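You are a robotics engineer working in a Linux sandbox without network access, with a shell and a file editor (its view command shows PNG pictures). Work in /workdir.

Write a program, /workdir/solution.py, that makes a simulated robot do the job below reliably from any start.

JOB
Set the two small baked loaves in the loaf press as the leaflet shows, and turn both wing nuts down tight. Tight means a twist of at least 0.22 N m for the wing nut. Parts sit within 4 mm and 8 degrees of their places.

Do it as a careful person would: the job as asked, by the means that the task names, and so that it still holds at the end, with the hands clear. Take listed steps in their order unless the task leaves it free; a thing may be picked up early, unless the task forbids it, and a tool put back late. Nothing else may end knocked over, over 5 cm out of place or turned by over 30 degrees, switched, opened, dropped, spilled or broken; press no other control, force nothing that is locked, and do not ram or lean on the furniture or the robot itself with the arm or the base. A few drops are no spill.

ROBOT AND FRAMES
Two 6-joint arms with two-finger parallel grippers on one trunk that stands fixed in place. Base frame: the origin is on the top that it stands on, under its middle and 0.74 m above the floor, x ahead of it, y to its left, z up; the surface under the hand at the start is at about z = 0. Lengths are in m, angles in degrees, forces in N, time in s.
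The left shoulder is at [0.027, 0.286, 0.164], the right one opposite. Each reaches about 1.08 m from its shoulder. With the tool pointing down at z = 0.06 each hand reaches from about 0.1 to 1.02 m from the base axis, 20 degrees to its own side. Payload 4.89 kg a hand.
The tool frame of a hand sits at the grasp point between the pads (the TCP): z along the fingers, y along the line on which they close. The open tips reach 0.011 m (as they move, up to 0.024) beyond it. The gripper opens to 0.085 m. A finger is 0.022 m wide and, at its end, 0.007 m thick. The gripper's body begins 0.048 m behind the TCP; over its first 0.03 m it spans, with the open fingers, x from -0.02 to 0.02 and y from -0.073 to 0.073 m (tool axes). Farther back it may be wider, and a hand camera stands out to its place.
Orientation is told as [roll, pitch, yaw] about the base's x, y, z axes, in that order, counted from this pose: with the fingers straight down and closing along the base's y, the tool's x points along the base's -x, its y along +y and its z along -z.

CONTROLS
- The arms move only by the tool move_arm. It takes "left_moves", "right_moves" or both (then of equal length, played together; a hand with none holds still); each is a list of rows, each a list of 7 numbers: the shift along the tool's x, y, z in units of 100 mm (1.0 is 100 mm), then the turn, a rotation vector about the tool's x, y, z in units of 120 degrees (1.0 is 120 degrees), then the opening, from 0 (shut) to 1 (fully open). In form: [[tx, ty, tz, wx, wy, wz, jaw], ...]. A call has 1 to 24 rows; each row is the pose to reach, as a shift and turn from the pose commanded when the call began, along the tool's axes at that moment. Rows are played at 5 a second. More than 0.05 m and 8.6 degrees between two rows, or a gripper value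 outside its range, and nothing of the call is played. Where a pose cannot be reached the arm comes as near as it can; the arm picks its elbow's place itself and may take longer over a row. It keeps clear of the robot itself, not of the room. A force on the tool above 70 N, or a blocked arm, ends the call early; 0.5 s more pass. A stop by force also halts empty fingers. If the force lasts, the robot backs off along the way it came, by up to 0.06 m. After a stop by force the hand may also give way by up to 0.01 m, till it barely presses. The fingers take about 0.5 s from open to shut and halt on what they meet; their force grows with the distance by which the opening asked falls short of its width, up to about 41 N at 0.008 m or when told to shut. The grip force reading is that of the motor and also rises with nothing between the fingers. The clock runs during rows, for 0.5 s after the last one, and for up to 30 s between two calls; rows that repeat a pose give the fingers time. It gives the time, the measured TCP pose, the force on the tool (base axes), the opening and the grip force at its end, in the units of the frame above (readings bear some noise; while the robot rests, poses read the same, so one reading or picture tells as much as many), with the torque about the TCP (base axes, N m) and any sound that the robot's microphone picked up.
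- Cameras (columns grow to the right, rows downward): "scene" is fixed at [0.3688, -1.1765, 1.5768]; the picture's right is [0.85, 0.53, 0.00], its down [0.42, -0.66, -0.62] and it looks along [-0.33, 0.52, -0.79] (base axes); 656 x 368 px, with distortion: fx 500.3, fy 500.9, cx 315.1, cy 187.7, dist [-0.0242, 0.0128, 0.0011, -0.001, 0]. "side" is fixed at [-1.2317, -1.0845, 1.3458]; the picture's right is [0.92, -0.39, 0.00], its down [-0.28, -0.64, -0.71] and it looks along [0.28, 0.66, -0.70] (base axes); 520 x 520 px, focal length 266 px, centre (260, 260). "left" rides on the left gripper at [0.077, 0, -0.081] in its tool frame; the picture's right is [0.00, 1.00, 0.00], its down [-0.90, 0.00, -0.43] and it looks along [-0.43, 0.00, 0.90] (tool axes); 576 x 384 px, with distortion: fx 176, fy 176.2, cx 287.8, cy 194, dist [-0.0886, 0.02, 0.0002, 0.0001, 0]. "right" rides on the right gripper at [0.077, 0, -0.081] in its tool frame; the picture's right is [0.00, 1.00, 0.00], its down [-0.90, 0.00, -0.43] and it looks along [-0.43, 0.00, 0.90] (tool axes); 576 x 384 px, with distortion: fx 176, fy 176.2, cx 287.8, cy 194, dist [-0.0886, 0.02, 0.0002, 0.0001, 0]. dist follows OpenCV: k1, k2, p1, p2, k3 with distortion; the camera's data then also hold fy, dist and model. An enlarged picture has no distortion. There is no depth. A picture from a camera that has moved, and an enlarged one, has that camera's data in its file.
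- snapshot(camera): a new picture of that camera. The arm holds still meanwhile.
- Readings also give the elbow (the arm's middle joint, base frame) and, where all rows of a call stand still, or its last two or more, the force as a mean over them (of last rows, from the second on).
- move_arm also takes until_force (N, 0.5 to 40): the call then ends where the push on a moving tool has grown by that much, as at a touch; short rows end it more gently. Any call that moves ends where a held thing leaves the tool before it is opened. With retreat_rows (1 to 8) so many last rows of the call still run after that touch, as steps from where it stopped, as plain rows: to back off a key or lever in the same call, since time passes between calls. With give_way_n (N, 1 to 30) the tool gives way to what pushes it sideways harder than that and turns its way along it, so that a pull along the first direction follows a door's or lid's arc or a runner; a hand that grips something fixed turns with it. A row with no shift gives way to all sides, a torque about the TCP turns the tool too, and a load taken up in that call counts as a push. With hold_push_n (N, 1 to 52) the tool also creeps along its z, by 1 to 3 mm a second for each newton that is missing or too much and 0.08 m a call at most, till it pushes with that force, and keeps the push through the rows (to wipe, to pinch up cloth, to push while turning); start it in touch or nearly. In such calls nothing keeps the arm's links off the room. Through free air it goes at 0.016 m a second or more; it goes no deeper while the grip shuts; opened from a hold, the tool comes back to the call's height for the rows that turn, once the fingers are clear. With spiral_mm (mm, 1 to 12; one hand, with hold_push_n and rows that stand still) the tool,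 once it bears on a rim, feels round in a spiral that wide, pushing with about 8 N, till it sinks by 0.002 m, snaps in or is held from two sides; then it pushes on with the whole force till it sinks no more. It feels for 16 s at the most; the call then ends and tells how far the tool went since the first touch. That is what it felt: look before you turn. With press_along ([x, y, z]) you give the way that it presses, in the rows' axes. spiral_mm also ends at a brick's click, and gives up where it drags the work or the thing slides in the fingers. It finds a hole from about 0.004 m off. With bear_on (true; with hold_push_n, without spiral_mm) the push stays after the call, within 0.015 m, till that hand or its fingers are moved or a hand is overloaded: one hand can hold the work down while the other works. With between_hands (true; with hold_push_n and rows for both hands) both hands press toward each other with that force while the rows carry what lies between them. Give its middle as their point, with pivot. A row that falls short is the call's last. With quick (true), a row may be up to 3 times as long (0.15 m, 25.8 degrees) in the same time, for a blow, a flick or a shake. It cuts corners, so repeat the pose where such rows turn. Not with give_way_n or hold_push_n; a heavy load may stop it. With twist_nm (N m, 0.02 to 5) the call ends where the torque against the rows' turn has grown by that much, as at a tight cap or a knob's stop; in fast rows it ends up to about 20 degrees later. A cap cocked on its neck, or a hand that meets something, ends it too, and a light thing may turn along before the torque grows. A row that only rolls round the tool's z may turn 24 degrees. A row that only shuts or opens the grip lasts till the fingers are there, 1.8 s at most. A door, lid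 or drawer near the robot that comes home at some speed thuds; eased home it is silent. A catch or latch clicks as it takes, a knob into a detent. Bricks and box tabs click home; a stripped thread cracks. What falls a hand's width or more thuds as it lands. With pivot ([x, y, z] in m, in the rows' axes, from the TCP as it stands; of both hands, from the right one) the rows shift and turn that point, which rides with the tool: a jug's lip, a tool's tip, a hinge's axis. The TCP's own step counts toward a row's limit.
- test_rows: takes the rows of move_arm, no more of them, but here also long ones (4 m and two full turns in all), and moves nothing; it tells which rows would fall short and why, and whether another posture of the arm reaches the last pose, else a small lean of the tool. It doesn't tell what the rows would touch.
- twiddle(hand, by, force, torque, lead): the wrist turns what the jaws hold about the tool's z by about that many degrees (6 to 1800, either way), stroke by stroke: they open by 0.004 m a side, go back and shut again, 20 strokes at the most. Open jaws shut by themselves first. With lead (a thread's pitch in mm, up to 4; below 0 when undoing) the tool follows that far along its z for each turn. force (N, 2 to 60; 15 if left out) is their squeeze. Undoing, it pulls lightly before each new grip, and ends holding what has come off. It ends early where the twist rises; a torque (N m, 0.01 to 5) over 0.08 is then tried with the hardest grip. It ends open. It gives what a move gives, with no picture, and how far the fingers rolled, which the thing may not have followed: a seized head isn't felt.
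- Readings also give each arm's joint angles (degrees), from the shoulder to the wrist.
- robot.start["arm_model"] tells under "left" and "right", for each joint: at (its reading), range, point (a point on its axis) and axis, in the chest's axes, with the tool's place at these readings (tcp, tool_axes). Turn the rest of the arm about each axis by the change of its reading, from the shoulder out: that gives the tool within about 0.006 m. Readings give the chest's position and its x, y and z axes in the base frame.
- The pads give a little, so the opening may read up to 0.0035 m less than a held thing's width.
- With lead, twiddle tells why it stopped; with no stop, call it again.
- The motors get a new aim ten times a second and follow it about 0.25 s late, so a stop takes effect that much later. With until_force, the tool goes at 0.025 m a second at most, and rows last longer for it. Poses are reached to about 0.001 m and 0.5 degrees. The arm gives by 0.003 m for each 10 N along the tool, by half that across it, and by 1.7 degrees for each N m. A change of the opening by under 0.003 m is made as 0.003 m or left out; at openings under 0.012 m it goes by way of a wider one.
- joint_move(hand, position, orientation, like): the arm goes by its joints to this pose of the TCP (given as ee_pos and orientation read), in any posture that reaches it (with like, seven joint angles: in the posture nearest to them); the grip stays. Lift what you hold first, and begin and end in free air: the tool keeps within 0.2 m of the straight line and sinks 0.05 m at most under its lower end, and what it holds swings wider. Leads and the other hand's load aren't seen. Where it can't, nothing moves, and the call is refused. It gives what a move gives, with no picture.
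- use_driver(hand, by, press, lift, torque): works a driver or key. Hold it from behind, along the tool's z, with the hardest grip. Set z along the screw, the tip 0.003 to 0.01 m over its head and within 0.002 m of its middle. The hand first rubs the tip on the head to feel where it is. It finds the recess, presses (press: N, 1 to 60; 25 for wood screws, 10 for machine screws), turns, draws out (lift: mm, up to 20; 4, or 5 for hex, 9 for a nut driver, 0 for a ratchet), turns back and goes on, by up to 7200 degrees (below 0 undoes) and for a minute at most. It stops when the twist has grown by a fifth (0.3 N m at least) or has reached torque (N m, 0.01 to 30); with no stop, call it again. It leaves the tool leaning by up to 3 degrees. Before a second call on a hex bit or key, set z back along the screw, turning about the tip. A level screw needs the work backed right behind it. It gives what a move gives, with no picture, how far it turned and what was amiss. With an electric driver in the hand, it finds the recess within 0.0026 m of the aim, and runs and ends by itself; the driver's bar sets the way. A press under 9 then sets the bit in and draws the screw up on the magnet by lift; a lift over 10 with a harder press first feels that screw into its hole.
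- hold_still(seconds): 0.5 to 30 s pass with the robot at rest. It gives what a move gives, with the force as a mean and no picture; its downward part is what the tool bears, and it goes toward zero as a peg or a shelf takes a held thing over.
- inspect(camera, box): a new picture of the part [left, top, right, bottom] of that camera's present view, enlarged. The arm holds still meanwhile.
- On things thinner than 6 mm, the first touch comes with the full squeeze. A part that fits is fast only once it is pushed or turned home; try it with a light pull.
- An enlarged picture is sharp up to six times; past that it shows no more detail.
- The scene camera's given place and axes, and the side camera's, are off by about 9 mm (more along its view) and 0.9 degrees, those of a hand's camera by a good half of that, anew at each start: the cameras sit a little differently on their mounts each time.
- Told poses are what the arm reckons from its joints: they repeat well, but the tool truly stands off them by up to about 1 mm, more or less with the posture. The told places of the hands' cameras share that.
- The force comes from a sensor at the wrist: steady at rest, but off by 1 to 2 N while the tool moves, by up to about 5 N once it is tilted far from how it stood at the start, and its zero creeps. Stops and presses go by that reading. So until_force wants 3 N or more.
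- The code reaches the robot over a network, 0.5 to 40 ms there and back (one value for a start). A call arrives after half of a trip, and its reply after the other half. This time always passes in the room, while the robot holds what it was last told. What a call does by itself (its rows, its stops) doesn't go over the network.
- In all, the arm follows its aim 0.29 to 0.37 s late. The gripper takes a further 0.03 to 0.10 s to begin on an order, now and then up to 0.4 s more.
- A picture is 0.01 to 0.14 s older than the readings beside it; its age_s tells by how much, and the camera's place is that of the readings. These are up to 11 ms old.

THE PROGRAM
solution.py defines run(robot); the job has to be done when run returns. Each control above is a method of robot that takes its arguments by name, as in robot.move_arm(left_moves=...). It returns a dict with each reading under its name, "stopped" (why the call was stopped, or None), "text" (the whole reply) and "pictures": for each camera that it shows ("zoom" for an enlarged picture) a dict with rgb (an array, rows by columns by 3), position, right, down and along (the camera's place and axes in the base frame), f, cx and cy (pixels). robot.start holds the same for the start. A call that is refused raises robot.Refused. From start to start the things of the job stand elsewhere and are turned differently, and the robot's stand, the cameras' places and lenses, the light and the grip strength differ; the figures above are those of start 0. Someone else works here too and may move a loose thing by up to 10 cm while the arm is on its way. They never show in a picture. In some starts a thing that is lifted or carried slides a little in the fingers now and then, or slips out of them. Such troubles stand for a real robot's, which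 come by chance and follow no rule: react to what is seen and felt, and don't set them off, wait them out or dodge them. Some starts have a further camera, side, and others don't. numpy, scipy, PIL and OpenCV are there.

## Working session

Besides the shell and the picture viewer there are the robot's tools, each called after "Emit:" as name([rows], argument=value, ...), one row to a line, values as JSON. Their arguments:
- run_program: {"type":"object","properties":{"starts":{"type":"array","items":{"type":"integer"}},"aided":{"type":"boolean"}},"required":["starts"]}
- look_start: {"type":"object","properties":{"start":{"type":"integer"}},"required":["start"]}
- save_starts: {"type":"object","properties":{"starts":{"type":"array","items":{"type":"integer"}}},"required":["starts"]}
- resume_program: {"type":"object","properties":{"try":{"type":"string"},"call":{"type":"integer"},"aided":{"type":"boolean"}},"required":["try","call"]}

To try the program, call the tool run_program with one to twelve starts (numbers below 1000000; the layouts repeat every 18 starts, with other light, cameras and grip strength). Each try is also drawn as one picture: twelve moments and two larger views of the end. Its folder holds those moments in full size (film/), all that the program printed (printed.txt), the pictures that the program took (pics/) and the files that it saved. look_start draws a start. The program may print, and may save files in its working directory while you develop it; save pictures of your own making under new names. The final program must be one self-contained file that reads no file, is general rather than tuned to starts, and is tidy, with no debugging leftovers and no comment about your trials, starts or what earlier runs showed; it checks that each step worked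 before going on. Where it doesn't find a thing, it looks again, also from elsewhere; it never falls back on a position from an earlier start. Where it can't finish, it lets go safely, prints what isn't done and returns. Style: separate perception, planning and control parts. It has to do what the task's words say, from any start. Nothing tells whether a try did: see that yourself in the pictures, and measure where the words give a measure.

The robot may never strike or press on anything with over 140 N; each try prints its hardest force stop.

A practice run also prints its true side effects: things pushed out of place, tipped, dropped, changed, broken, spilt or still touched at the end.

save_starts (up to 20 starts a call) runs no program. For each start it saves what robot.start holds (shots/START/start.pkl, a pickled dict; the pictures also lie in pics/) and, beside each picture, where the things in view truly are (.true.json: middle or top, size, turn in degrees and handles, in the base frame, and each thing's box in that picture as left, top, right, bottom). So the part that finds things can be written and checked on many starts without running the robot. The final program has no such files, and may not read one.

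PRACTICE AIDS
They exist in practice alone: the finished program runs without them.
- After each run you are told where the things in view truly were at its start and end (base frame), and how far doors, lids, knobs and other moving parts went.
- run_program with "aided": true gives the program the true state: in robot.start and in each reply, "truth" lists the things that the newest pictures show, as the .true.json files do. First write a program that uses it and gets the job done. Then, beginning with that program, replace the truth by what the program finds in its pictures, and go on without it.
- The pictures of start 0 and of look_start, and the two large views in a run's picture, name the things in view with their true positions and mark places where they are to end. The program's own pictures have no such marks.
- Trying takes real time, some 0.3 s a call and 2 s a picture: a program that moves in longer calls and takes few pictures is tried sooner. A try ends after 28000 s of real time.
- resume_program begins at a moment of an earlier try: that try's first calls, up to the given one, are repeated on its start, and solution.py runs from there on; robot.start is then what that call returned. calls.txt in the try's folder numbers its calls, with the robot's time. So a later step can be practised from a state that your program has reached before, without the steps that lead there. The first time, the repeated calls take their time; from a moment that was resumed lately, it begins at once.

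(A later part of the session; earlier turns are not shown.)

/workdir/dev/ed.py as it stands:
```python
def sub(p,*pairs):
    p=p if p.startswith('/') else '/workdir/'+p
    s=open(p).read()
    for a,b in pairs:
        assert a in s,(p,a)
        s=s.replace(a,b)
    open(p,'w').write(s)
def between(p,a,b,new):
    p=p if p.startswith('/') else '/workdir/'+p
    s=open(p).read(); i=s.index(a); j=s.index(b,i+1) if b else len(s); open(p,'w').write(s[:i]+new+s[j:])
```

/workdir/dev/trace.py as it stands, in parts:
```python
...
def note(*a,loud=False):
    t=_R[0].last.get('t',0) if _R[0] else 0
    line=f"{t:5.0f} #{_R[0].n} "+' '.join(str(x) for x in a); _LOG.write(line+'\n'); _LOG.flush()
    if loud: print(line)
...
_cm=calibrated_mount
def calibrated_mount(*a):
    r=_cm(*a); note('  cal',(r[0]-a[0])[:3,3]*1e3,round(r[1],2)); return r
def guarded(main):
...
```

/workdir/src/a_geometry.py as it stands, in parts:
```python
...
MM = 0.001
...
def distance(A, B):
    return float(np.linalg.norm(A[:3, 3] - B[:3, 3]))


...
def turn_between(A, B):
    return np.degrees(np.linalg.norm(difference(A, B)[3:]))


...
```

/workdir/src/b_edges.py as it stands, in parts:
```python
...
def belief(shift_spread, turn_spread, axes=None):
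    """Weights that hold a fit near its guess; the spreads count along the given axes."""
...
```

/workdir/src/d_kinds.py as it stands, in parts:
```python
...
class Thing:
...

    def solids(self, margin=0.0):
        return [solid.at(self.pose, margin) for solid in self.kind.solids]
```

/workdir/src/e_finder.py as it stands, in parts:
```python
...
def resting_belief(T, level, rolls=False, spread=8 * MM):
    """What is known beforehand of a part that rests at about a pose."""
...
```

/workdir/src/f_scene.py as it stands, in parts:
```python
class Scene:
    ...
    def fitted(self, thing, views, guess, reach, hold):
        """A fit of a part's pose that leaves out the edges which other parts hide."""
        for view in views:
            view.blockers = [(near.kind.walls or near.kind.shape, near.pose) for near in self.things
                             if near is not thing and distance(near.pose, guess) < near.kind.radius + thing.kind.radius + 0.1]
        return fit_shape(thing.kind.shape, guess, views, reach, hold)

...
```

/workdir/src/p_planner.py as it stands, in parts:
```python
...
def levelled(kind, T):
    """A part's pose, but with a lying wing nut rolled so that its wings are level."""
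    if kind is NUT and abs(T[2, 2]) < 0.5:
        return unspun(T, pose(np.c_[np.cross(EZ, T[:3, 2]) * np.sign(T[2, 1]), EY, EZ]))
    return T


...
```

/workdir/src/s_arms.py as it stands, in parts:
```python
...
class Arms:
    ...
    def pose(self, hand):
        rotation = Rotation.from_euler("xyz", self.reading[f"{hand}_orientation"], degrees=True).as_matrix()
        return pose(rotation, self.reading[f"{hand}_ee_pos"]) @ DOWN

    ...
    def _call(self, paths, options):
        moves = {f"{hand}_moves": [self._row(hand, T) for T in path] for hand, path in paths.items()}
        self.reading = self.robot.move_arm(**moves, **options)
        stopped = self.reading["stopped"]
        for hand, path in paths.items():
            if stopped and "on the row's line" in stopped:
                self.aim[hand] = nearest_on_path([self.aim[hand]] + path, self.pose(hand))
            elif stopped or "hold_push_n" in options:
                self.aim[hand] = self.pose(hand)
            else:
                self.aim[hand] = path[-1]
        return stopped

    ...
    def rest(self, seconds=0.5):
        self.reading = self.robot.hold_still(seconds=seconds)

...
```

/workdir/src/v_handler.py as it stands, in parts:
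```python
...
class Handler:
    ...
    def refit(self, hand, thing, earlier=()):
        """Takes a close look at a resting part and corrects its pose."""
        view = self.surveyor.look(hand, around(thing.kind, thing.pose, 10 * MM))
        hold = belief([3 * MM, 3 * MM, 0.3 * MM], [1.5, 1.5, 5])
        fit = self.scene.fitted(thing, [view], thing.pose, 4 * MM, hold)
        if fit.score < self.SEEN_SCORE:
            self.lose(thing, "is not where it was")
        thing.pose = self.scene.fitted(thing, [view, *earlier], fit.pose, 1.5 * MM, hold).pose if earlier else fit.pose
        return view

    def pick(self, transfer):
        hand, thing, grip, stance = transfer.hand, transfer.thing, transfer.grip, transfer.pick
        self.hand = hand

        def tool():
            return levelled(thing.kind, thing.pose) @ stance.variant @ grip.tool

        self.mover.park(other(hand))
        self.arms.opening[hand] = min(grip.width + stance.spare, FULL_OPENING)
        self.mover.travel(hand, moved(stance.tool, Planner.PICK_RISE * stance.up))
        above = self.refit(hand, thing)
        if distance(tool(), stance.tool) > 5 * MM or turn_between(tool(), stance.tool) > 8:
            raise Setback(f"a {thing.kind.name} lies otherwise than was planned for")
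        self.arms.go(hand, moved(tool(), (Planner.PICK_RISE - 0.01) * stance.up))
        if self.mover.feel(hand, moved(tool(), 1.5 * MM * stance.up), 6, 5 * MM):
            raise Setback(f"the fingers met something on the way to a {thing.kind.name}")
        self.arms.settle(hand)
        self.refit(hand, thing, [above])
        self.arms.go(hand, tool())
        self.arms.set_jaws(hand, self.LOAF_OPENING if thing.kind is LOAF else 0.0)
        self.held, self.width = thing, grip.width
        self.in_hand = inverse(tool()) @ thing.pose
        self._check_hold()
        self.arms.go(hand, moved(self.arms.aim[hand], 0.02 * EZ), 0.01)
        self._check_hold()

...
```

```bash
cd /workdir; cat > /tmp/p.py <<'E'
exec(open('/workdir/dev/ed.py').read())
sub('src/v_handler.py',
("""        hold = belief([3 * MM, 3 * MM, 0.3 * MM], [1.5, 1.5, 5])
        fit = self.scene.fitted(thing, [view], thing.pose, 4 * MM, hold)
""","""        hold = thing.resting_belief()
        fit = self.scene.fitted(thing, [view], thing.pose, 4 * MM, hold)
"""),
("""        self.hand = hand

        def tool():
            return levelled(thing.kind, thing.pose) @ stance.variant @ grip.tool
""","""        self.hand, thing.pose = hand, thing.pose @ stance.variant

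        def tool():
            return levelled(thing.kind, thing.pose) @ grip.tool
"""))
sub('src/d_kinds.py',
("""    def solids(self, margin=0.0):
""","""    def resting_belief(self):
        \"\"\"How far a closer look may correct the pose of the part where it rests.\"\"\"
        upright, lying = abs(self.pose[2, 2]) > 0.9995, abs(self.pose[2, 2]) < 0.03
        if upright or lying:
            return resting_belief(self.pose, True, lying and any(rest.rolls for rest in self.kind.rests), 3 * MM)
        return belief([3 * MM, 3 * MM, 0.4 * MM], [1.5, 1.5, 5])

    def solids(self, margin=0.0):
"""))
sub('src/s_arms.py',
("""            elif stopped or "hold_push_n" in options:
                self.aim[hand] = self.pose(hand)
""","""            elif stopped or "hold_push_n" in options:
                self.aim[hand] = self.pose(hand)
            elif distance(self.pose(hand), path[-1]) > 12 * MM or turn_between(self.pose(hand), path[-1]) > 5:
                self.aim[hand], stopped = self.pose(hand), "the hand fell short"
"""))
sub('dev/trace.py',("r=_cm(*a); note('  cal',(r[0]-a[0])[:3,3]*1e3,round(r[1],2)); return r","return _cm(*a)"))
E
python3 /tmp/p.py; python3 dev/build.py dev/trace.py dev/e7.py
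```

```text
2112 lines
```

Emit:
run_program(starts=[6,0,1], aided=true)

```text
start 6: the program ran to its end; ended at 522 s after 357 calls; force stops 0; side effects: none; picture: runs/011_start6/film.png
truly, at the start (base frame, m): press base middle [0.295, 0.045, 0.08], turned -90.0 degrees; press bar middle [0.397, 0.045, 0.019], turned -90.0 degrees; press mould middle [0.47, 0.332, 0.039], turned 148.0 degrees; small baked loaf middle [0.38, -0.195, 0.032], turned -87.0 degrees; pressing plate middle [0.473, -0.11, 0.027], turned -90.0 degrees; wooden spacer middle [0.191, 0.239, 0.02], turned 174.0 degrees; black washer middle [0.47, 0.185, 0.022], turned -90.0 degrees; press mould middle [0.34, 0.332, 0.039], turned 142.0 degrees; small baked loaf middle [0.241, -0.162, 0.032], turned -149.0 degrees; pressing plate middle [0.542, -0.252, 0.023], turned -40.0 degrees; wooden spacer middle [0.172, 0.324, 0.015], turned -92.0 degrees; black washer middle [0.47, 0.13, 0.022], turned -90.0 degrees; wing nut middle [0.458, 0.045, 0.02], turned 28.0 degrees; wing nut middle [0.336, 0.244, 0.02], turned 164.0 degrees; loaf press leaflet middle [0.625, 0.045, 0.133], turned -90.0 degrees; green board middle [0.365, 0.045, 0.013], turned -90.0 degrees
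truly, at the end (base frame, m): press base middle [0.295, 0.045, 0.08], turned -90.0 degrees; press bar middle [0.397, 0.045, 0.019], turned -90.0 degrees; press mould middle [0.295, 0.096, 0.057], turned 90.0 degrees; small baked loaf middle [0.293, -0.006, 0.054], turned -90.0 degrees; pressing plate middle [0.473, -0.11, 0.027], turned -90.0 degrees; wooden spacer middle [0.19, 0.239, 0.02], turned 173.0 degrees; black washer middle [0.47, 0.185, 0.022], turned -90.0 degrees; press mould middle [0.294, -0.008, 0.057], turned 90.0 degrees; small baked loaf middle [0.296, 0.094, 0.054], turned -90.0 degrees; pressing plate middle [0.542, -0.252, 0.023], turned -40.0 degrees; wooden spacer middle [0.172, 0.324, 0.015], turned -92.0 degrees; black washer middle [0.47, 0.13, 0.022], turned -90.0 degrees; wing nut middle [0.458, 0.045, 0.02], turned 28.0 degrees; wing nut middle [0.336, 0.244, 0.02], turned 164.0 degrees; green board middle [0.365, 0.045, 0.013], turned -90.0 degrees; loaf press leaflet middle [0.63, 0.045, 0.133], turned -90.0 degrees
  372 #250 SEARCH loaf [ 0.3 -0.2  0. ]
  390 #265   found [ 293.4 -204.9   31.1] err[ 0.4 -0.9 -0.9] yaw0.1 tilt0.1/0
Traceback (most recent call last):
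  File "solution.py", line 1966, in persist
    raise Unfinished(f"{name}: {setback}") from setback
<run_path>.Unfinished: the loaves: no hand can take a loaf where it lies

  522 #358 END real 333

start 0: the program ran to its end; ended at 753 s after 499 calls; force stops 0; side effects: none; picture: runs/011_start0/film.png
truly, at the start (base frame, m): press base middle [0.202, 0.012, 0.078], turned -99.0 degrees; press bar middle [0.397, 0.045, 0.019], turned -90.0 degrees; press mould middle [0.463, 0.392, 0.038], turned -85.0 degrees; small baked loaf middle [0.38, -0.195, 0.032], turned -87.0 degrees; pressing plate middle [0.461, -0.141, 0.027], turned -105.0 degrees; wooden spacer middle [0.215, 0.211, 0.027], turned 89.0 degrees; black washer middle [0.47, 0.185, 0.022], turned -90.0 degrees; press mould middle [0.401, 0.278, 0.039], turned 160.0 degrees; small baked loaf middle [0.272, -0.256, 0.032], turned 41.0 degrees; pressing plate middle [0.441, -0.301, 0.025], turned -53.0 degrees; wooden spacer middle [0.237, 0.354, 0.027], turned 123.0 degrees; black washer middle [0.47, 0.13, 0.022], turned -90.0 degrees; wing nut middle [0.47, 0.065, 0.023], turned -90.0 degrees; wing nut middle [0.439, 0.044, 0.02], turned -88.0 degrees; loaf press leaflet middle [0.626, 0.037, 0.133], turned -90.0 degrees; green board middle [0.365, 0.045, 0.013], turned -90.0 degrees
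truly, at the end (base frame, m): press base middle [0.25, 0.016, 0.08], turned -90.0 degrees; press bar middle [0.25, 0.017, 0.119], turned 90.0 degrees; press mould middle [0.25, -0.036, 0.057], turned 90.0 degrees; small baked loaf middle [0.249, 0.069, 0.054], turned -85.0 degrees; pressing plate middle [0.251, -0.036, 0.088], turned -91.0 degrees; wooden spacer middle [0.251, 0.067, 0.097], turned 67.0 degrees; black washer middle [0.25, 0.142, 0.128], turned -111.0 degrees; press mould middle [0.25, 0.068, 0.057], turned 90.0 degrees; small baked loaf middle [0.252, -0.034, 0.054], turned 90.0 degrees; pressing plate middle [0.25, 0.067, 0.088], turned 91.0 degrees; wooden spacer middle [0.251, -0.036, 0.097], turned 141.0 degrees; black washer middle [0.25, -0.108, 0.128], turned -137.0 degrees; wing nut middle [0.25, 0.141, 0.141], turned -141.0 degrees; wing nut middle [0.25, -0.109, 0.148], turned -138.0 degrees; green board middle [0.365, 0.045, 0.013], turned -90.0 degrees; loaf press leaflet middle [0.626, 0.037, 0.133], turned -90.0 degrees
  538 #370 SEARCH wing nut [0.4 0.  0. ]
  548 #382   found [487.7  35.8  20.6] err[-0.3  0.8  0.6] yaw-0.3 tilt89.1/90
  753 #500 END real 492

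start 1: the program ran to its end; ended at 993 s after 679 calls; force stops 0; side effects: none; picture: runs/011_start1/film.png
truly, at the start (base frame, m): press base middle [0.218, 0.041, 0.078], turned -178.0 degrees; press bar middle [0.397, 0.045, 0.019], turned -90.0 degrees; press mould middle [0.49, 0.323, 0.039], turned -78.0 degrees; small baked loaf middle [0.373, -0.275, 0.032], turned -38.0 degrees; pressing plate middle [0.473, -0.11, 0.027], turned -90.0 degrees; wooden spacer middle [0.309, 0.405, 0.015], turned -107.0 degrees; black washer middle [0.47, 0.185, 0.022], turned -90.0 degrees; press mould middle [0.382, 0.362, 0.039], turned 86.0 degrees; small baked loaf middle [0.182, -0.109, 0.02], turned 94.0 degrees; pressing plate middle [0.492, -0.262, 0.027], turned 144.0 degrees; wooden spacer middle [0.193, 0.347, 0.015], turned 116.0 degrees; black washer middle [0.47, 0.13, 0.022], turned -90.0 degrees; wing nut middle [0.334, -0.165, 0.021], turned 89.0 degrees; wing nut middle [0.378, -0.175, 0.021], turned 34.0 degrees; loaf press leaflet middle [0.625, 0.045, 0.133], turned -90.0 degrees; green board middle [0.365, 0.045, 0.013], turned -90.0 degrees
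truly, at the end (base frame, m): press base middle [0.27, 0.046, 0.08], turned 97.0 degrees; press bar middle [0.271, 0.045, 0.119], turned -83.0 degrees; press mould middle [0.277, -0.006, 0.057], turned -83.0 degrees; small baked loaf middle [0.276, -0.006, 0.054], turned 94.0 degrees; pressing plate middle [0.266, 0.098, 0.089], turned -83.0 degrees; wooden spacer middle [0.266, 0.098, 0.097], turned -157.0 degrees; black washer middle [0.255, 0.17, 0.128], turned -88.0 degrees; press mould middle [0.264, 0.098, 0.057], turned -83.0 degrees; small baked loaf middle [0.263, 0.096, 0.054], turned 97.0 degrees; pressing plate middle [0.277, -0.006, 0.088], turned -83.0 degrees; black washer middle [0.287, -0.077, 0.128], turned -111.0 degrees; wing nut middle [0.254, 0.17, 0.141], turned -140.0 degrees; wing nut middle [0.286, -0.078, 0.148], turned -101.0 degrees; green board middle [0.365, 0.045, 0.013], turned -90.0 degrees; loaf press leaflet middle [0.625, 0.045, 0.133], turned -90.0 degrees; red napkin middle [0.356, 0.535, 0.021], its own corners [[0.315, 0.555, 0.001], [0.341, 0.435, 0.003], [0.331, 0.595, 0.03], [0.366, 0.623, 0.001]], 20% lying open
  247 #162 SEARCH loaf [ 0.4 -0.3  0.1]
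  257 #174   found [ 371.6 -276.7   33.2] err[-0.4  0.3  1.2] yaw-1.4 tilt1.8/0
  993 #680 END real 623
```

```bash
cd /workdir; cat runs/011_start0/notes.txt | cut -c1-170 | grep -v "fit _measure_h"
```

```text
   75 #56 SURVEYED [] [array([-8.1,  1.6,  5.8]), array([ 7.3, -0.2,  1.7])]
   75 #56 PICK base left [202.   12.4  78.6] cost 0.0+0.2+0.2 tilt 10/0
  103 #59   fit refit base 0.60 seen0.69 d [-0.5 -0.9  0.3  0.2 -0.1 -0.2] err[-0.7 -0.6  0.9] yaw-0.3 tilt10.1/10
  107 #61   feel False left [-0.4 -0.2 -0.3] dF [ 0.3  0.  -0.2]
  108 #63   fit refit base 0.61 seen0.47 d [-0.2 -0.2  0.3 -0.1  0.1 -0.1] err[-0.8 -0.7  1.2] yaw-0.4 tilt10.1/10
  108 #63   fit refit base 0.60 seen0.58 d [ 0.1  0.1 -0.1  0.1 -0.1  0. ] err[-0.7 -0.9  1.1] yaw-0.3 tilt10.1/10
  113 #66   held gap 65.9 N 40.9 F [  1.6   0.2 -14.1]
  115 #69   in hand d [-0.6 -0.1 -0.  -0.3 -0.4  0.1]
  118 #72   in hand d [-0.  0. -0. -0.  0. -0.]
  120 #74   feel True left [-0.6  0.2  2.5] dF [0.1 0.7 2.3]
  124 #78   fit refit base 0.58 seen0.65 d [ 0.3  0.3  1.  -0.1  0.   0.1] err[-0.9 -0.7  1. ] yaw-0.1 tilt0.1/0
  124 #78 PICK mould left [401.2 277.3  38.9] cost 0.0+0.0+0.1 tilt 1/0
  130 #81   fit refit mould 0.60 seen1.00 d [-0.  -0.3 -0.  -0.   0.1 -0.2] err[ 0.2 -0.9 -0.1] yaw-0.9 tilt1.1/0
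  134 #83   feel False left [-0.1 -0.1 -0.5] dF [ 0.3  0.3 -0.1]
  135 #85   fit refit mould 0.59 seen1.00 d [-0.3 -0.   0.   0.  -0.1  0. ] err[-0.1 -1.  -0.1] yaw-0.8 tilt1.1/0
  135 #85   fit refit mould 0.59 seen1.00 d [ 0.2 -0.1 -0.  -0.   0.   0.1] err[ 0.1 -1.  -0.1] yaw-0.8 tilt1.1/0
  139 #88   held gap 58.1 N 40.3 F [ 1.   0.4 -1.3]
  146 #92   in hand d [ 0.4  0.3  0.3 -0.8 -0.7  0.2]
  148 #95   in hand d [-0.4  0.3  0.3 -0.3 -0.4  0.1]
  152 #97   feel True left [-0.   0.1  1.3] dF [-0.3 -0.3  1.9]
  155 #101   fit check_seat mould 0.76 seen0.93 d [ 0.5  1.   0.6  0.3 -0.6  0.2] err[-0.8 -0.   1. ] yaw-0.1 tilt0.6/0
  155 #101 PICK mould left [463.9 391.1  38.3] cost 0.0+0.1+0.2 tilt 14/0
  163 #105   fit refit mould 0.63 seen1.00 d [-0.4 -0.1  0.1 -0.9 -0.3  0.2] err[ 0.4 -0.5  0.3] yaw0.0 tilt15.0/14
  168 #107   feel False left [ 0.5 -0.5  0.1] dF [ 0.8 -0.1 -0.9]
  168 #109   fit refit mould 0.64 seen1.00 d [-0.2 -0.1 -0.1  0.1  0.3 -0. ] err[ 0.4 -0.7  0.2] yaw0.1 tilt14.9/14
  168 #109   fit refit mould 0.64 seen1.00 d [ 0.2  0.1 -0.  -0.1 -0.3  0.1] err[ 0.4 -0.5  0.1] yaw0.1 tilt15.0/14
  173 #112   held gap 58.1 N 40.7 F [ 0.7 -0.1 -2.2]
  182 #116   in hand d [-0.  -0.2  1.2 -0.1 -1.2  0.4]
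  184 #119   in hand d [-0.2  0.1  0.1 -0.1 -0.1  0. ]
  188 #121   feel True left [ 0.2 -0.2  0.7] dF [-0.7  0.   1.2]
  191 #125   fit check_seat mould 0.76 seen0.93 d [ 0.4  1.1  0.8  0.4 -0.2 -0. ] err[-0.4  0.4  0.9] yaw-0.3 tilt0.6/0
  191 #125 PICK loaf right [ 271.8 -255.6   31.1] cost 0.0+0.0+0.1 tilt 0/1
  203 #131   fit refit loaf 0.77 seen1.00 d [0.7 0.3 0.1 0.  0.  0.3] err[ 0.5  0.7 -0.8] yaw-0.2 tilt0.2/0
  207 #133   feel False left [-0.2 -0.3  0.7] dF [ 0.3 -0.1  0.2]
  208 #135   fit refit loaf 0.78 seen1.00 d [ 0.1  0.   0.2  0.  -0.  -0. ] err[ 0.5  0.7 -0.6] yaw-0.2 tilt0.2/0
  208 #135   fit refit loaf 0.78 seen1.00 d [-0.1 -0.1  0.2 -0.   0.   0. ] err[ 0.4  0.6 -0.5] yaw-0.2 tilt0.2/0
  212 #138   held gap 40.0 N 5.7 F [ 0.   0.1 -1.5]
  217 #141   in hand d [-0.4 -0.   6.7  0.5 -0.5 -0.7]
  220 #144   in hand d [-1.4  0.6  1.5  4.2 -3.1 -0.5]
  225 #146   feel False left [-0.3  0.1  0. ] dF [-0.3  0.1 -0.2]
  229 #150   fit check_seat loaf 0.76 seen0.83 d [ 1.6  0.9  1.  -2.7  1.2  0.5] err[-0.1  0.8  0.9] yaw0.3 tilt2.7/0
  229 #150 PICK loaf right [ 380.2 -194.7   31.3] cost 0.0+0.1+0.2 tilt 0/1
  233 #153   fit refit loaf 0.74 seen1.00 d [-0.4  0.8 -0.  -0.   0.   0.2] err[-0.2  1.  -0.7] yaw-0.0 tilt0.0/0
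  237 #155   feel False left [0.6 0.  0.2] dF [ 0.   0.  -0.3]
  238 #157   fit refit loaf 0.74 seen1.00 d [-0.   0.1  0.1 -0.   0.  -0.1] err[-0.2  1.1 -0.6] yaw-0.1 tilt0.1/0
  238 #157   fit refit loaf 0.73 seen1.00 d [-0.  -0.1  0.  -0.1  0.   0.1] err[-0.2  1.1 -0.6] yaw-0.1 tilt0.2/0
  242 #160   held gap 40.8 N 4.1 F [ 0.  -0.5 -1.9]
  246 #163   in hand d [-0.2  0.2  7.1 -0.  -0.1  0.2]
  249 #166   in hand d [ 2.8 -0.2 -3.2  0.1  5.4  0.8]
  254 #168   feel False left [ 0.4 -0.4 -0.1] dF [0.3 0.2 0.2]
  257 #172   fit check_seat loaf 0.69 seen0.70 d [-1.7  0.6  1.  -3.5  0.2  4. ] err[-0.3  0.2  1. ] yaw-0.0 tilt3.7/0
  257 #172 PICK plate right [ 461.2 -141.1   26.5] cost 0.0+0.1+0.1 tilt 0/1
  267 #175   fit refit plate 0.74 seen1.00 d [-0.2  0.9 -0.1 -0.1 -0.   0.2] err[ 0.   0.8 -0.5] yaw0.1 tilt0.1/0
  271 #177   feel False left [ 0.6 -0.1 -0.1] dF [-0.4  0.3 -0.1]
  272 #179   fit refit plate 0.83 seen0.78 d [ 0.1  0.3  0.1 -0.1  0.   0.2] err[ 0.1  1.1 -0.4] yaw0.3 tilt0.1/0
  272 #179   fit refit plate 0.77 seen0.89 d [-0.1 -0.2  0.1 -0.1 -0.  -0.1] err[ 0.   0.9 -0.4] yaw0.2 tilt0.1/0
  275 #182   held gap 15.9 N 40.7 F [0.6 0.  0.1]
  280 #185   in hand d [-0.2  0.2 -0.3 -0.  -0.3  4. ]
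  282 #188   in hand d [-0.1  0.1 -0.5 -0.2 -1.2  0.2]
  285 #190   feel False left [-0.1  0.   0.2] dF [0.4 0.1 0.4]
  289 #194   fit check_seat plate 0.75 seen0.84 d [-0.2  0.9 -1.2  0.4  0.8 -0.4] err[-0.3  1.6 -1.5] yaw0.6 tilt0.2/0
  289 #194 PICK plate right [ 441.3 -301.3   25.5] cost 0.0+0.1+0.2 tilt 14/1
  298 #198   fit refit plate 0.73 seen1.00 d [ 0.2 -0.2 -0.4 -0.2  0.3  0.1] err[ 0.6 -0.4  0.1] yaw-0.1 tilt13.8/14
  302 #200   feel False left [ 0.2 -0.1  0.1] dF [ 0.5 -0.3  0.3]
  303 #202   fit refit plate 0.72 seen0.78 d [ 0.3 -0.6  0.  -0.1 -0.1 -0.1] err[ 0.9 -1.   0.2] yaw-0.2 tilt13.7/14
  303 #202   fit refit plate 0.68 seen0.89 d [-0.2  0.4  0.2  0.2 -0.   0.1] err[ 0.7 -0.7  0.3] yaw-0.1 tilt13.8/14
  307 #205   held gap 15.9 N 40.6 F [ 0.2 -0.6  0.4]
  314 #209   in hand d [-0.2  0.1 -0.4  0.4 -0.3  0.1]
  316 #212   in hand d [ 0.5  0.1 -0.6 -0.2  0.2  0.4]
  320 #214   feel False left [-0.   0.3  0.1] dF [0.3 0.3 0. ]
  323 #218   fit check_seat plate 0.72 seen0.95 d [ 0.1  1.2 -1.2 -0.2  0.5  0.4] err[ 0.3  1.7 -1.6] yaw-0.5 tilt0.1/0
  323 #218 PICK spacer left [215.3 211.5  27.1] cost 0.0+0.0+0.1 tilt 0/0
  336 #224   fit refit spacer 0.95 seen1.00 d [-0.7 -1.   0.   0.   0.   4.8] err[-0.3 -0.6  0.1] yaw0.0 tilt0.1/0
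  341 #226   feel False left [0.1 0.1 0.2] dF [-1.3  0.2 -0.3]
  342 #228   fit refit spacer 0.94 seen1.00 d [ 0.1 -0.3  0.  -0.   0.   1.2] err[-0.2 -0.9  0.2] yaw0.0 tilt0.1/0
  342 #228   fit refit spacer 0.93 seen1.00 d [-0.1  0.2  0.1 -0.   0.   4.3] err[-0.3 -0.7  0.3] yaw0.0 tilt0.1/0
  345 #231   held gap 29.7 N 41.1 F [ 0.4 -1.1  0.2]
  350 #234   in hand d [-0.7 -0.2 -0.3  0.  -1.   0. ]
  353 #237   in hand d [ 0.1 -0.1 -0.1  0.2 -0.1  0. ]
  357 #239   feel False left [ 0.8 -0.2 -0.1] dF [-0.5  1.  -0.1]
  361 #243   fit check_seat spacer 0.88 seen1.00 d [-0.1 -0.1  1.2  0.   0.1  0.3] err[-0.3 -1.1  0.2] yaw0.0 tilt0.2/0
  361 #243 PICK spacer left [237.8 354.4  27.2] cost 0.0+0.1+0.3 tilt 15/15
  367 #246   fit refit spacer 0.93 seen1.00 d [-0.5 -0.8  0.   0.  -0.   0.8] err[ 0.3 -0.4  0.2] yaw0.0 tilt0.1/0
  371 #248   feel False left [ 0.1 -0.2 -0. ] dF [ 0.1 -0.2  0.4]
  372 #250   fit refit spacer 0.93 seen1.00 d [ 0.  -0.2  0.  -0.   0.   2. ] err[ 0.4 -0.6  0.2] yaw0.0 tilt0.1/0
  372 #250   fit refit spacer 0.92 seen1.00 d [-0.   0.1  0.  -0.   0.  -0.7] err[ 0.3 -0.5  0.3] yaw0.0 tilt0.1/0
  376 #253   held gap 29.7 N 40.8 F [ 0.1 -0.6 -0.4]
  381 #256   in hand d [ 2.3 -0.2  0.3 -0.1 -0.1 -0.1]
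  384 #259   in hand d [ 0.  -0.   0.1  0.1  0.1  0. ]
  388 #261   feel False left [-0.2  0.2 -0.7] dF [ 0.2 -0.7  0.7]
  392 #265   fit check_seat spacer 0.88 seen1.00 d [ 0.   0.   1.  -0.1  0.2  0.1] err[-0.8 -1.1 -0. ] yaw0.0 tilt0.2/0
  392 #265 PICK bar left [396.7  44.9  19.5] cost 0.0+0.7+0.1 tilt 1/0
  396 #268   fit refit bar 0.93 seen1.00 d [-0.1 -0.2 -0.2 -0.2 -0.  -0.1] err[-0.4 -0.3  0.3] yaw-0.2 tilt0.6/0
  401 #270   feel False left [0.5 0.1 0.1] dF [-0.7 -0.5 -0.9]
  402 #272   fit refit bar 0.94 seen0.58 d [ 0.3 -0.  -0.1  0.   0.   0. ] err[-0.1 -0.3  0.3] yaw-0.2 tilt0.6/0
  402 #272   fit refit bar 0.90 seen0.79 d [-0.2  0.  -0.1 -0.  -0.   0. ] err[-0.3 -0.3  0.2] yaw-0.2 tilt0.6/0
  406 #275   held gap 32.1 N 40.5 F [ 1.7 -0.6 -0.9]
  414 #279   in hand d [ 0.5 -0.2  4.1 -0.2  2.6  0.2]
  416 #282   in hand d [ 0.2  0.   0.2  0.  -0.3  0. ]
  424 #285   feel True left [ 0.3 -0.1  1.5] dF [0.5 0.1 2. ]
  428 #289   fit check_seat bar 0.88 seen0.89 d [ 0.3 -0.1 -0.7  0.4 -1.1  0. ] err[-0.1 -1.3  0.2] yaw-0.3 tilt1.0/0
  428 #289 PICK washer left [470.  184.7  22. ] cost 0.0+0.1+0.1 tilt 0/0
  434 #292   fit refit washer 0.80 seen1.00 d [ 0.2 -0.4  0.  -0.  -0.  -0.6] err[ 0.2 -0.7  0. ] yaw0.0 tilt0.0/0
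  438 #294   feel False left [ 0.  -0.2 -0.5] dF [-0.2 -0.1 -0.2]
  439 #296   fit refit washer 0.80 seen1.00 d [ 0.2 -0.3  0.  -0.  -0.   2.3] err[ 0.3 -1.   0. ] yaw0.0 tilt0.0/0
  439 #296   fit refit washer 0.79 seen1.00 d [-0.1  0.2  0.1 -0.  -0.  -2.5] err[ 0.2 -0.8  0.1] yaw0.0 tilt0.0/0
  442 #299   held gap 23.5 N 40.8 F [ 0.6 -0.5 -0.4]
  447 #302   in hand d [-0.5 -0.3 -0.3 -0.  -1.2 -0. ]
  449 #305   in hand d [ 0.1 -0.  -0.2  0.1 -0.2  0. ]
  453 #307   feel False left [-0.2  0.1 -0.3] dF [ 0.7  1.  -0.1]
  457 #311   fit check_seat washer 0.86 seen0.59 d [ 0.3  0.2  0.1 -0.  -0.1  0.2] err[-0.4 -1.2  0.6] yaw0.0 tilt0.1/0
  457 #311 PICK washer left [469.8 129.7  22. ] cost 0.0+0.1+0.3 tilt 0/0
  462 #314   fit refit washer 0.80 seen1.00 d [ 0.2 -0.5  0.  -0.  -0.  -0.7] err[-0.1 -0.8  0. ] yaw0.0 tilt0.0/0
  466 #316   feel False left [ 0.5 -0.3 -0.6] dF [0.8 1.3 0.1]
  467 #318   fit refit washer 0.81 seen1.00 d [ 0.5 -0.3  0.  -0.  -0.   7.7] err[ 0.5 -1.1  0.1] yaw0.0 tilt0.0/0
  467 #318   fit refit washer 0.77 seen1.00 d [-0.3  0.2  0.1 -0.  -0.  -3.3] err[ 0.1 -0.9  0.2] yaw0.0 tilt0.0/0
  470 #321   held gap 23.2 N 40.5 F [ 1.1 -1.1 -0.4]
  475 #324   in hand d [-0.2 -0.2 -0.2 -0.1 -0.7 -0. ]
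  478 #327   in hand d [ 0.1 -0.  -0.1  0.1  0.1  0. ]
  482 #329   feel False left [ 0.4 -0.2  0.5] dF [-0.6 -0.3  0.2]
  486 #333   fit check_seat washer 0.86 seen0.75 d [ 0.1  0.2 -0.3  0.1 -0.4  0.3] err[-0.9 -0.9  0.7] yaw0.0 tilt0.5/0
  486 #333 PICK wing nut left [469.9  64.7  22.8] cost 0.0+0.1+0.1 tilt 0/0
  491 #336   fit refit wing nut 0.76 seen1.00 d [-0.  -0.5  0.   0.   0.1 -0.5] err[-0.  -0.8 -0.2] yaw-0.1 tilt0.1/0
  495 #338   feel False left [ 0.2 -0.3 -0.6] dF [ 0.  -0.1  0.2]
  496 #340   fit refit wing nut 0.82 seen1.00 d [-0.1 -0.3  0.  -0.   0.1  0.1] err[-0.1 -1.1 -0.1] yaw-0.0 tilt0.1/0
  496 #340   fit refit wing nut 0.79 seen1.00 d [ 0.   0.1  0.   0.   0.1 -0.1] err[-0.1 -0.9 -0.1] yaw-0.1 tilt0.2/0
  500 #343   held gap 42.1 N 40.4 F [ 1.  -1.4 -1.1]
  504 #346   in hand d [ 0.3 -0.3  0.1  0.3  0.9 -0. ]
  507 #349   in hand d [-0.  -0.   0.   0.1  0.2  0. ]
  511 #351   feel True left [-0.5 -0.2  0.5] dF [-0.6  0.1  0.4]
  514 #355   fit check_seat wing nut 0.85 seen1.00 d [-0.6  0.5  0.3  0.5  1.1  0. ] err[-0.5 -0.3  0.4] yaw-0.4 tilt1.3/0
  514 #355 PICK wing nut right [439.2  43.4  21.2] cost 0.5+0.7+2.4 tilt 28/60
  526 #361   fit refit wing nut 0.78 seen1.00 d [-0.1  1.1  0.1 -0.4 -2.2 -0.1] err[0.1 0.5 0.9] yaw0.6 tilt90.4/90
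  531 #363   feel False left [-0.8  0.2  0.3] dF [-0.5 -0.1 -0.4]
  532 #365   fit refit wing nut 0.88 seen1.00 d [ 0.2 -0.1  0.1 -0.2  0.  -0.2] err[0.2 0.4 0.9] yaw0.4 tilt90.4/90
  532 #365   fit refit wing nut 0.83 seen1.00 d [-0.3  0.   0.1  0.  -0.  -0. ] err[-0.1  0.4  1. ] yaw0.4 tilt90.4/90
  534 #367 setback the wing nuts a wing nut is not between the fingers
  538 #370 SEARCH wing nut [0.4 0.  0. ]
  548 #382   found [487.7  35.8  20.6] err[-0.3  0.8  0.6] yaw-0.3 tilt89.1/90
  548 #382 PICK wing nut right [487.7  35.8  20.6] cost 0.3+0.3+4.3 tilt 14/75
  554 #385   fit refit wing nut 0.73 seen1.00 d [ 0.3 -0.1 -0.  -1.   0.4 -0.5] err[-0.1  0.6  0.6] yaw-0.8 tilt89.3/90
  559 #387   feel False left [-0.4  0.2 -0.4] dF [ 0.2 -0.4  0.2]
  560 #389   fit refit wing nut 0.75 seen1.00 d [ 0.1  0.   0.   1.  -0.1  0.2] err[-0.   0.7  0.6] yaw-0.5 tilt89.4/90
  560 #389   fit refit wing nut 0.74 seen1.00 d [-0.  -0.   0.  -0.4  0.2 -0.1] err[-0.1  0.7  0.6] yaw-0.6 tilt89.5/90
  563 #392   held gap 41.6 N 40.8 F [0.1 0.1 0.6]
  572 #396   in hand d [-0.2  0.1 -0.1 -0.3  0.8 -0.4]
  575 #399   in hand d [ 0.  -0.  -0.1 -0.1 -0.1  0. ]
  579 #401   feel True left [ 0.2 -0.1  0.6] dF [0.2 0.1 0.5]
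  583 #405   fit check_seat wing nut 0.85 seen1.00 d [ 0.9 -1.   0.5 -0.5  0.  -2.2] err[ 0.5 -0.5  0.7] yaw-1.0 tilt0.3/0
  592 #410   fit refit wing nut 0.86 seen1.00 d [ 0.2 -0.1  0.   0.   0.  -0.1] err[-0.3 -0.4  0.4] yaw-0.5 tilt1.3/0
  597 #413   feel False left [ 0.4 -0.3  0.7] dF [ 0.1  0.  -0.4]
  602 #416 stroke 0 90 None tw 0.05 F [0.1 0.  3.3] [-4.1 -1.7  6.5] z 166.4 gap 42.1
  610 #420 stroke 1 0 None tw 0.03 F [-3.1  0.8  2.1] [-2.7  4.   6.9] z 163.8 gap 42.1
  620 #424 stroke 2 0 None tw 0.02 F [ 0.9 -0.4  0.7] [1.6 5.  0.4] z 162.3 gap 42.1
  628 #428 stroke 3 0 None tw 0.03 F [-2.7 -2.5  0.4] [2.5 3.5 1. ] z 162.3 gap 42.1
  637 #432 stroke 4 0 None tw 0.03 F [ 1.1 -0.8  0. ] [2.4 5.7 0.5] z 161.6 gap 42.1
  646 #436 stroke 5 0 None tw 0.02 F [-2.4 -2.9  0.7] [2.  5.7 0.5] z 161.0 gap 42.1
  655 #440 stroke 6 0 None tw 0.02 F [-3.5  1.1  0.6] [1.4 3.8 0.7] z 160.3 gap 42.1
  664 #444 stroke 7 0 None tw 0.03 F [0.7 0.  0.7] [2.2 4.2 0.4] z 159.5 gap 42.1
  677 #449 stroke 8 0 None tw 0.02 F [-0.6  2.4  1.2] [-2.4  2.6  0.3] z 158.9 gap 42.1
  690 #454 stroke 9 0 None tw 0.03 F [ 0.  -1.  -0.4] [0.7 0.2 1.4] z 158.3 gap 42.1
  702 #459 stroke 10 0 None tw 0.02 F [ 0.8 -1.5  0. ] [1.7 4.3 0.2] z 157.4 gap 42.1
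  715 #464 stroke 11 0 None tw 0.03 F [ 2.2 -1.   0.5] [1.2 4.  1.1] z 157.3 gap 42.1
  725 #468 stroke 12 0 stopped in row 15 (left hand): tw -0.02 F [ 0.6 -0.5 -0.2] [ 1.4 -0.7 -0.1] z 157.5 gap 42.1
  726 #470 tighten 148.5 148.4 tw 0.05 [ 1.2 -1.4  0.3] gap 42.1 None
  728 #472 tighten 147.1 146.9 tw 0.06 [ 1.1 -1.   0.2] gap 42.1 None
  730 #474 tighten 145.7 145.4 tw 0.05 [0.9 0.  1.3] gap 42.1 None
  732 #476 tighten 144.1 143.9 tw 0.04 [ 1.6 -1.3  0.7] gap 42.1 None
  734 #478 tighten 142.7 142.4 tw 0.08 [ 1.7 -1.7  0. ] gap 42.1 None
  736 #480 tighten 141.2 140.9 tw 0.11 [ 1.1 -1.8  0.4] gap 42.1 None
  738 #482 tighten 139.7 139.4 tw 0.13 [ 2.  -2.3  0.2] gap 42.1 None
  739 #484 tighten 138.3 137.9 tw 0.09 [ 1.1 -1.2  0.4] gap 42.1 None
  741 #486 tighten 136.7 136.4 tw 0.1 [ 1.3 -1.7  0.6] gap 42.1 None
  743 #488 tighten 135.4 134.9 tw 0.25 [ 1.6 -0.8  0.3] gap 42.1 None
  745 #490 tighten 133.6 133.4 tw 0.05 [ 1.3 -1.4  0.3] gap 42.1 None
  747 #492 tighten 132.3 131.9 tw 0.24 [ 1.7 -0.7  0.5] gap 42.1 None
  749 #494 tighten 130.7 130.4 tw 0.21 [ 0.2 -0.6  1. ] gap 42.1 None
  750 #496 tighten 129.3 128.9 tw 0.17 [ 1.2 -0.4  0.3] gap 42.1 None
  750 #497 [{'name': 'press base', 'centre': [0.25, 0.016, 0.08], 'size': [0.29, 0.1, 0.137], 'yaw': -90.0, 'tilt': 0, 'foot_top_z': [0.012, 0.149]}]
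  753 #500 END real 492
```

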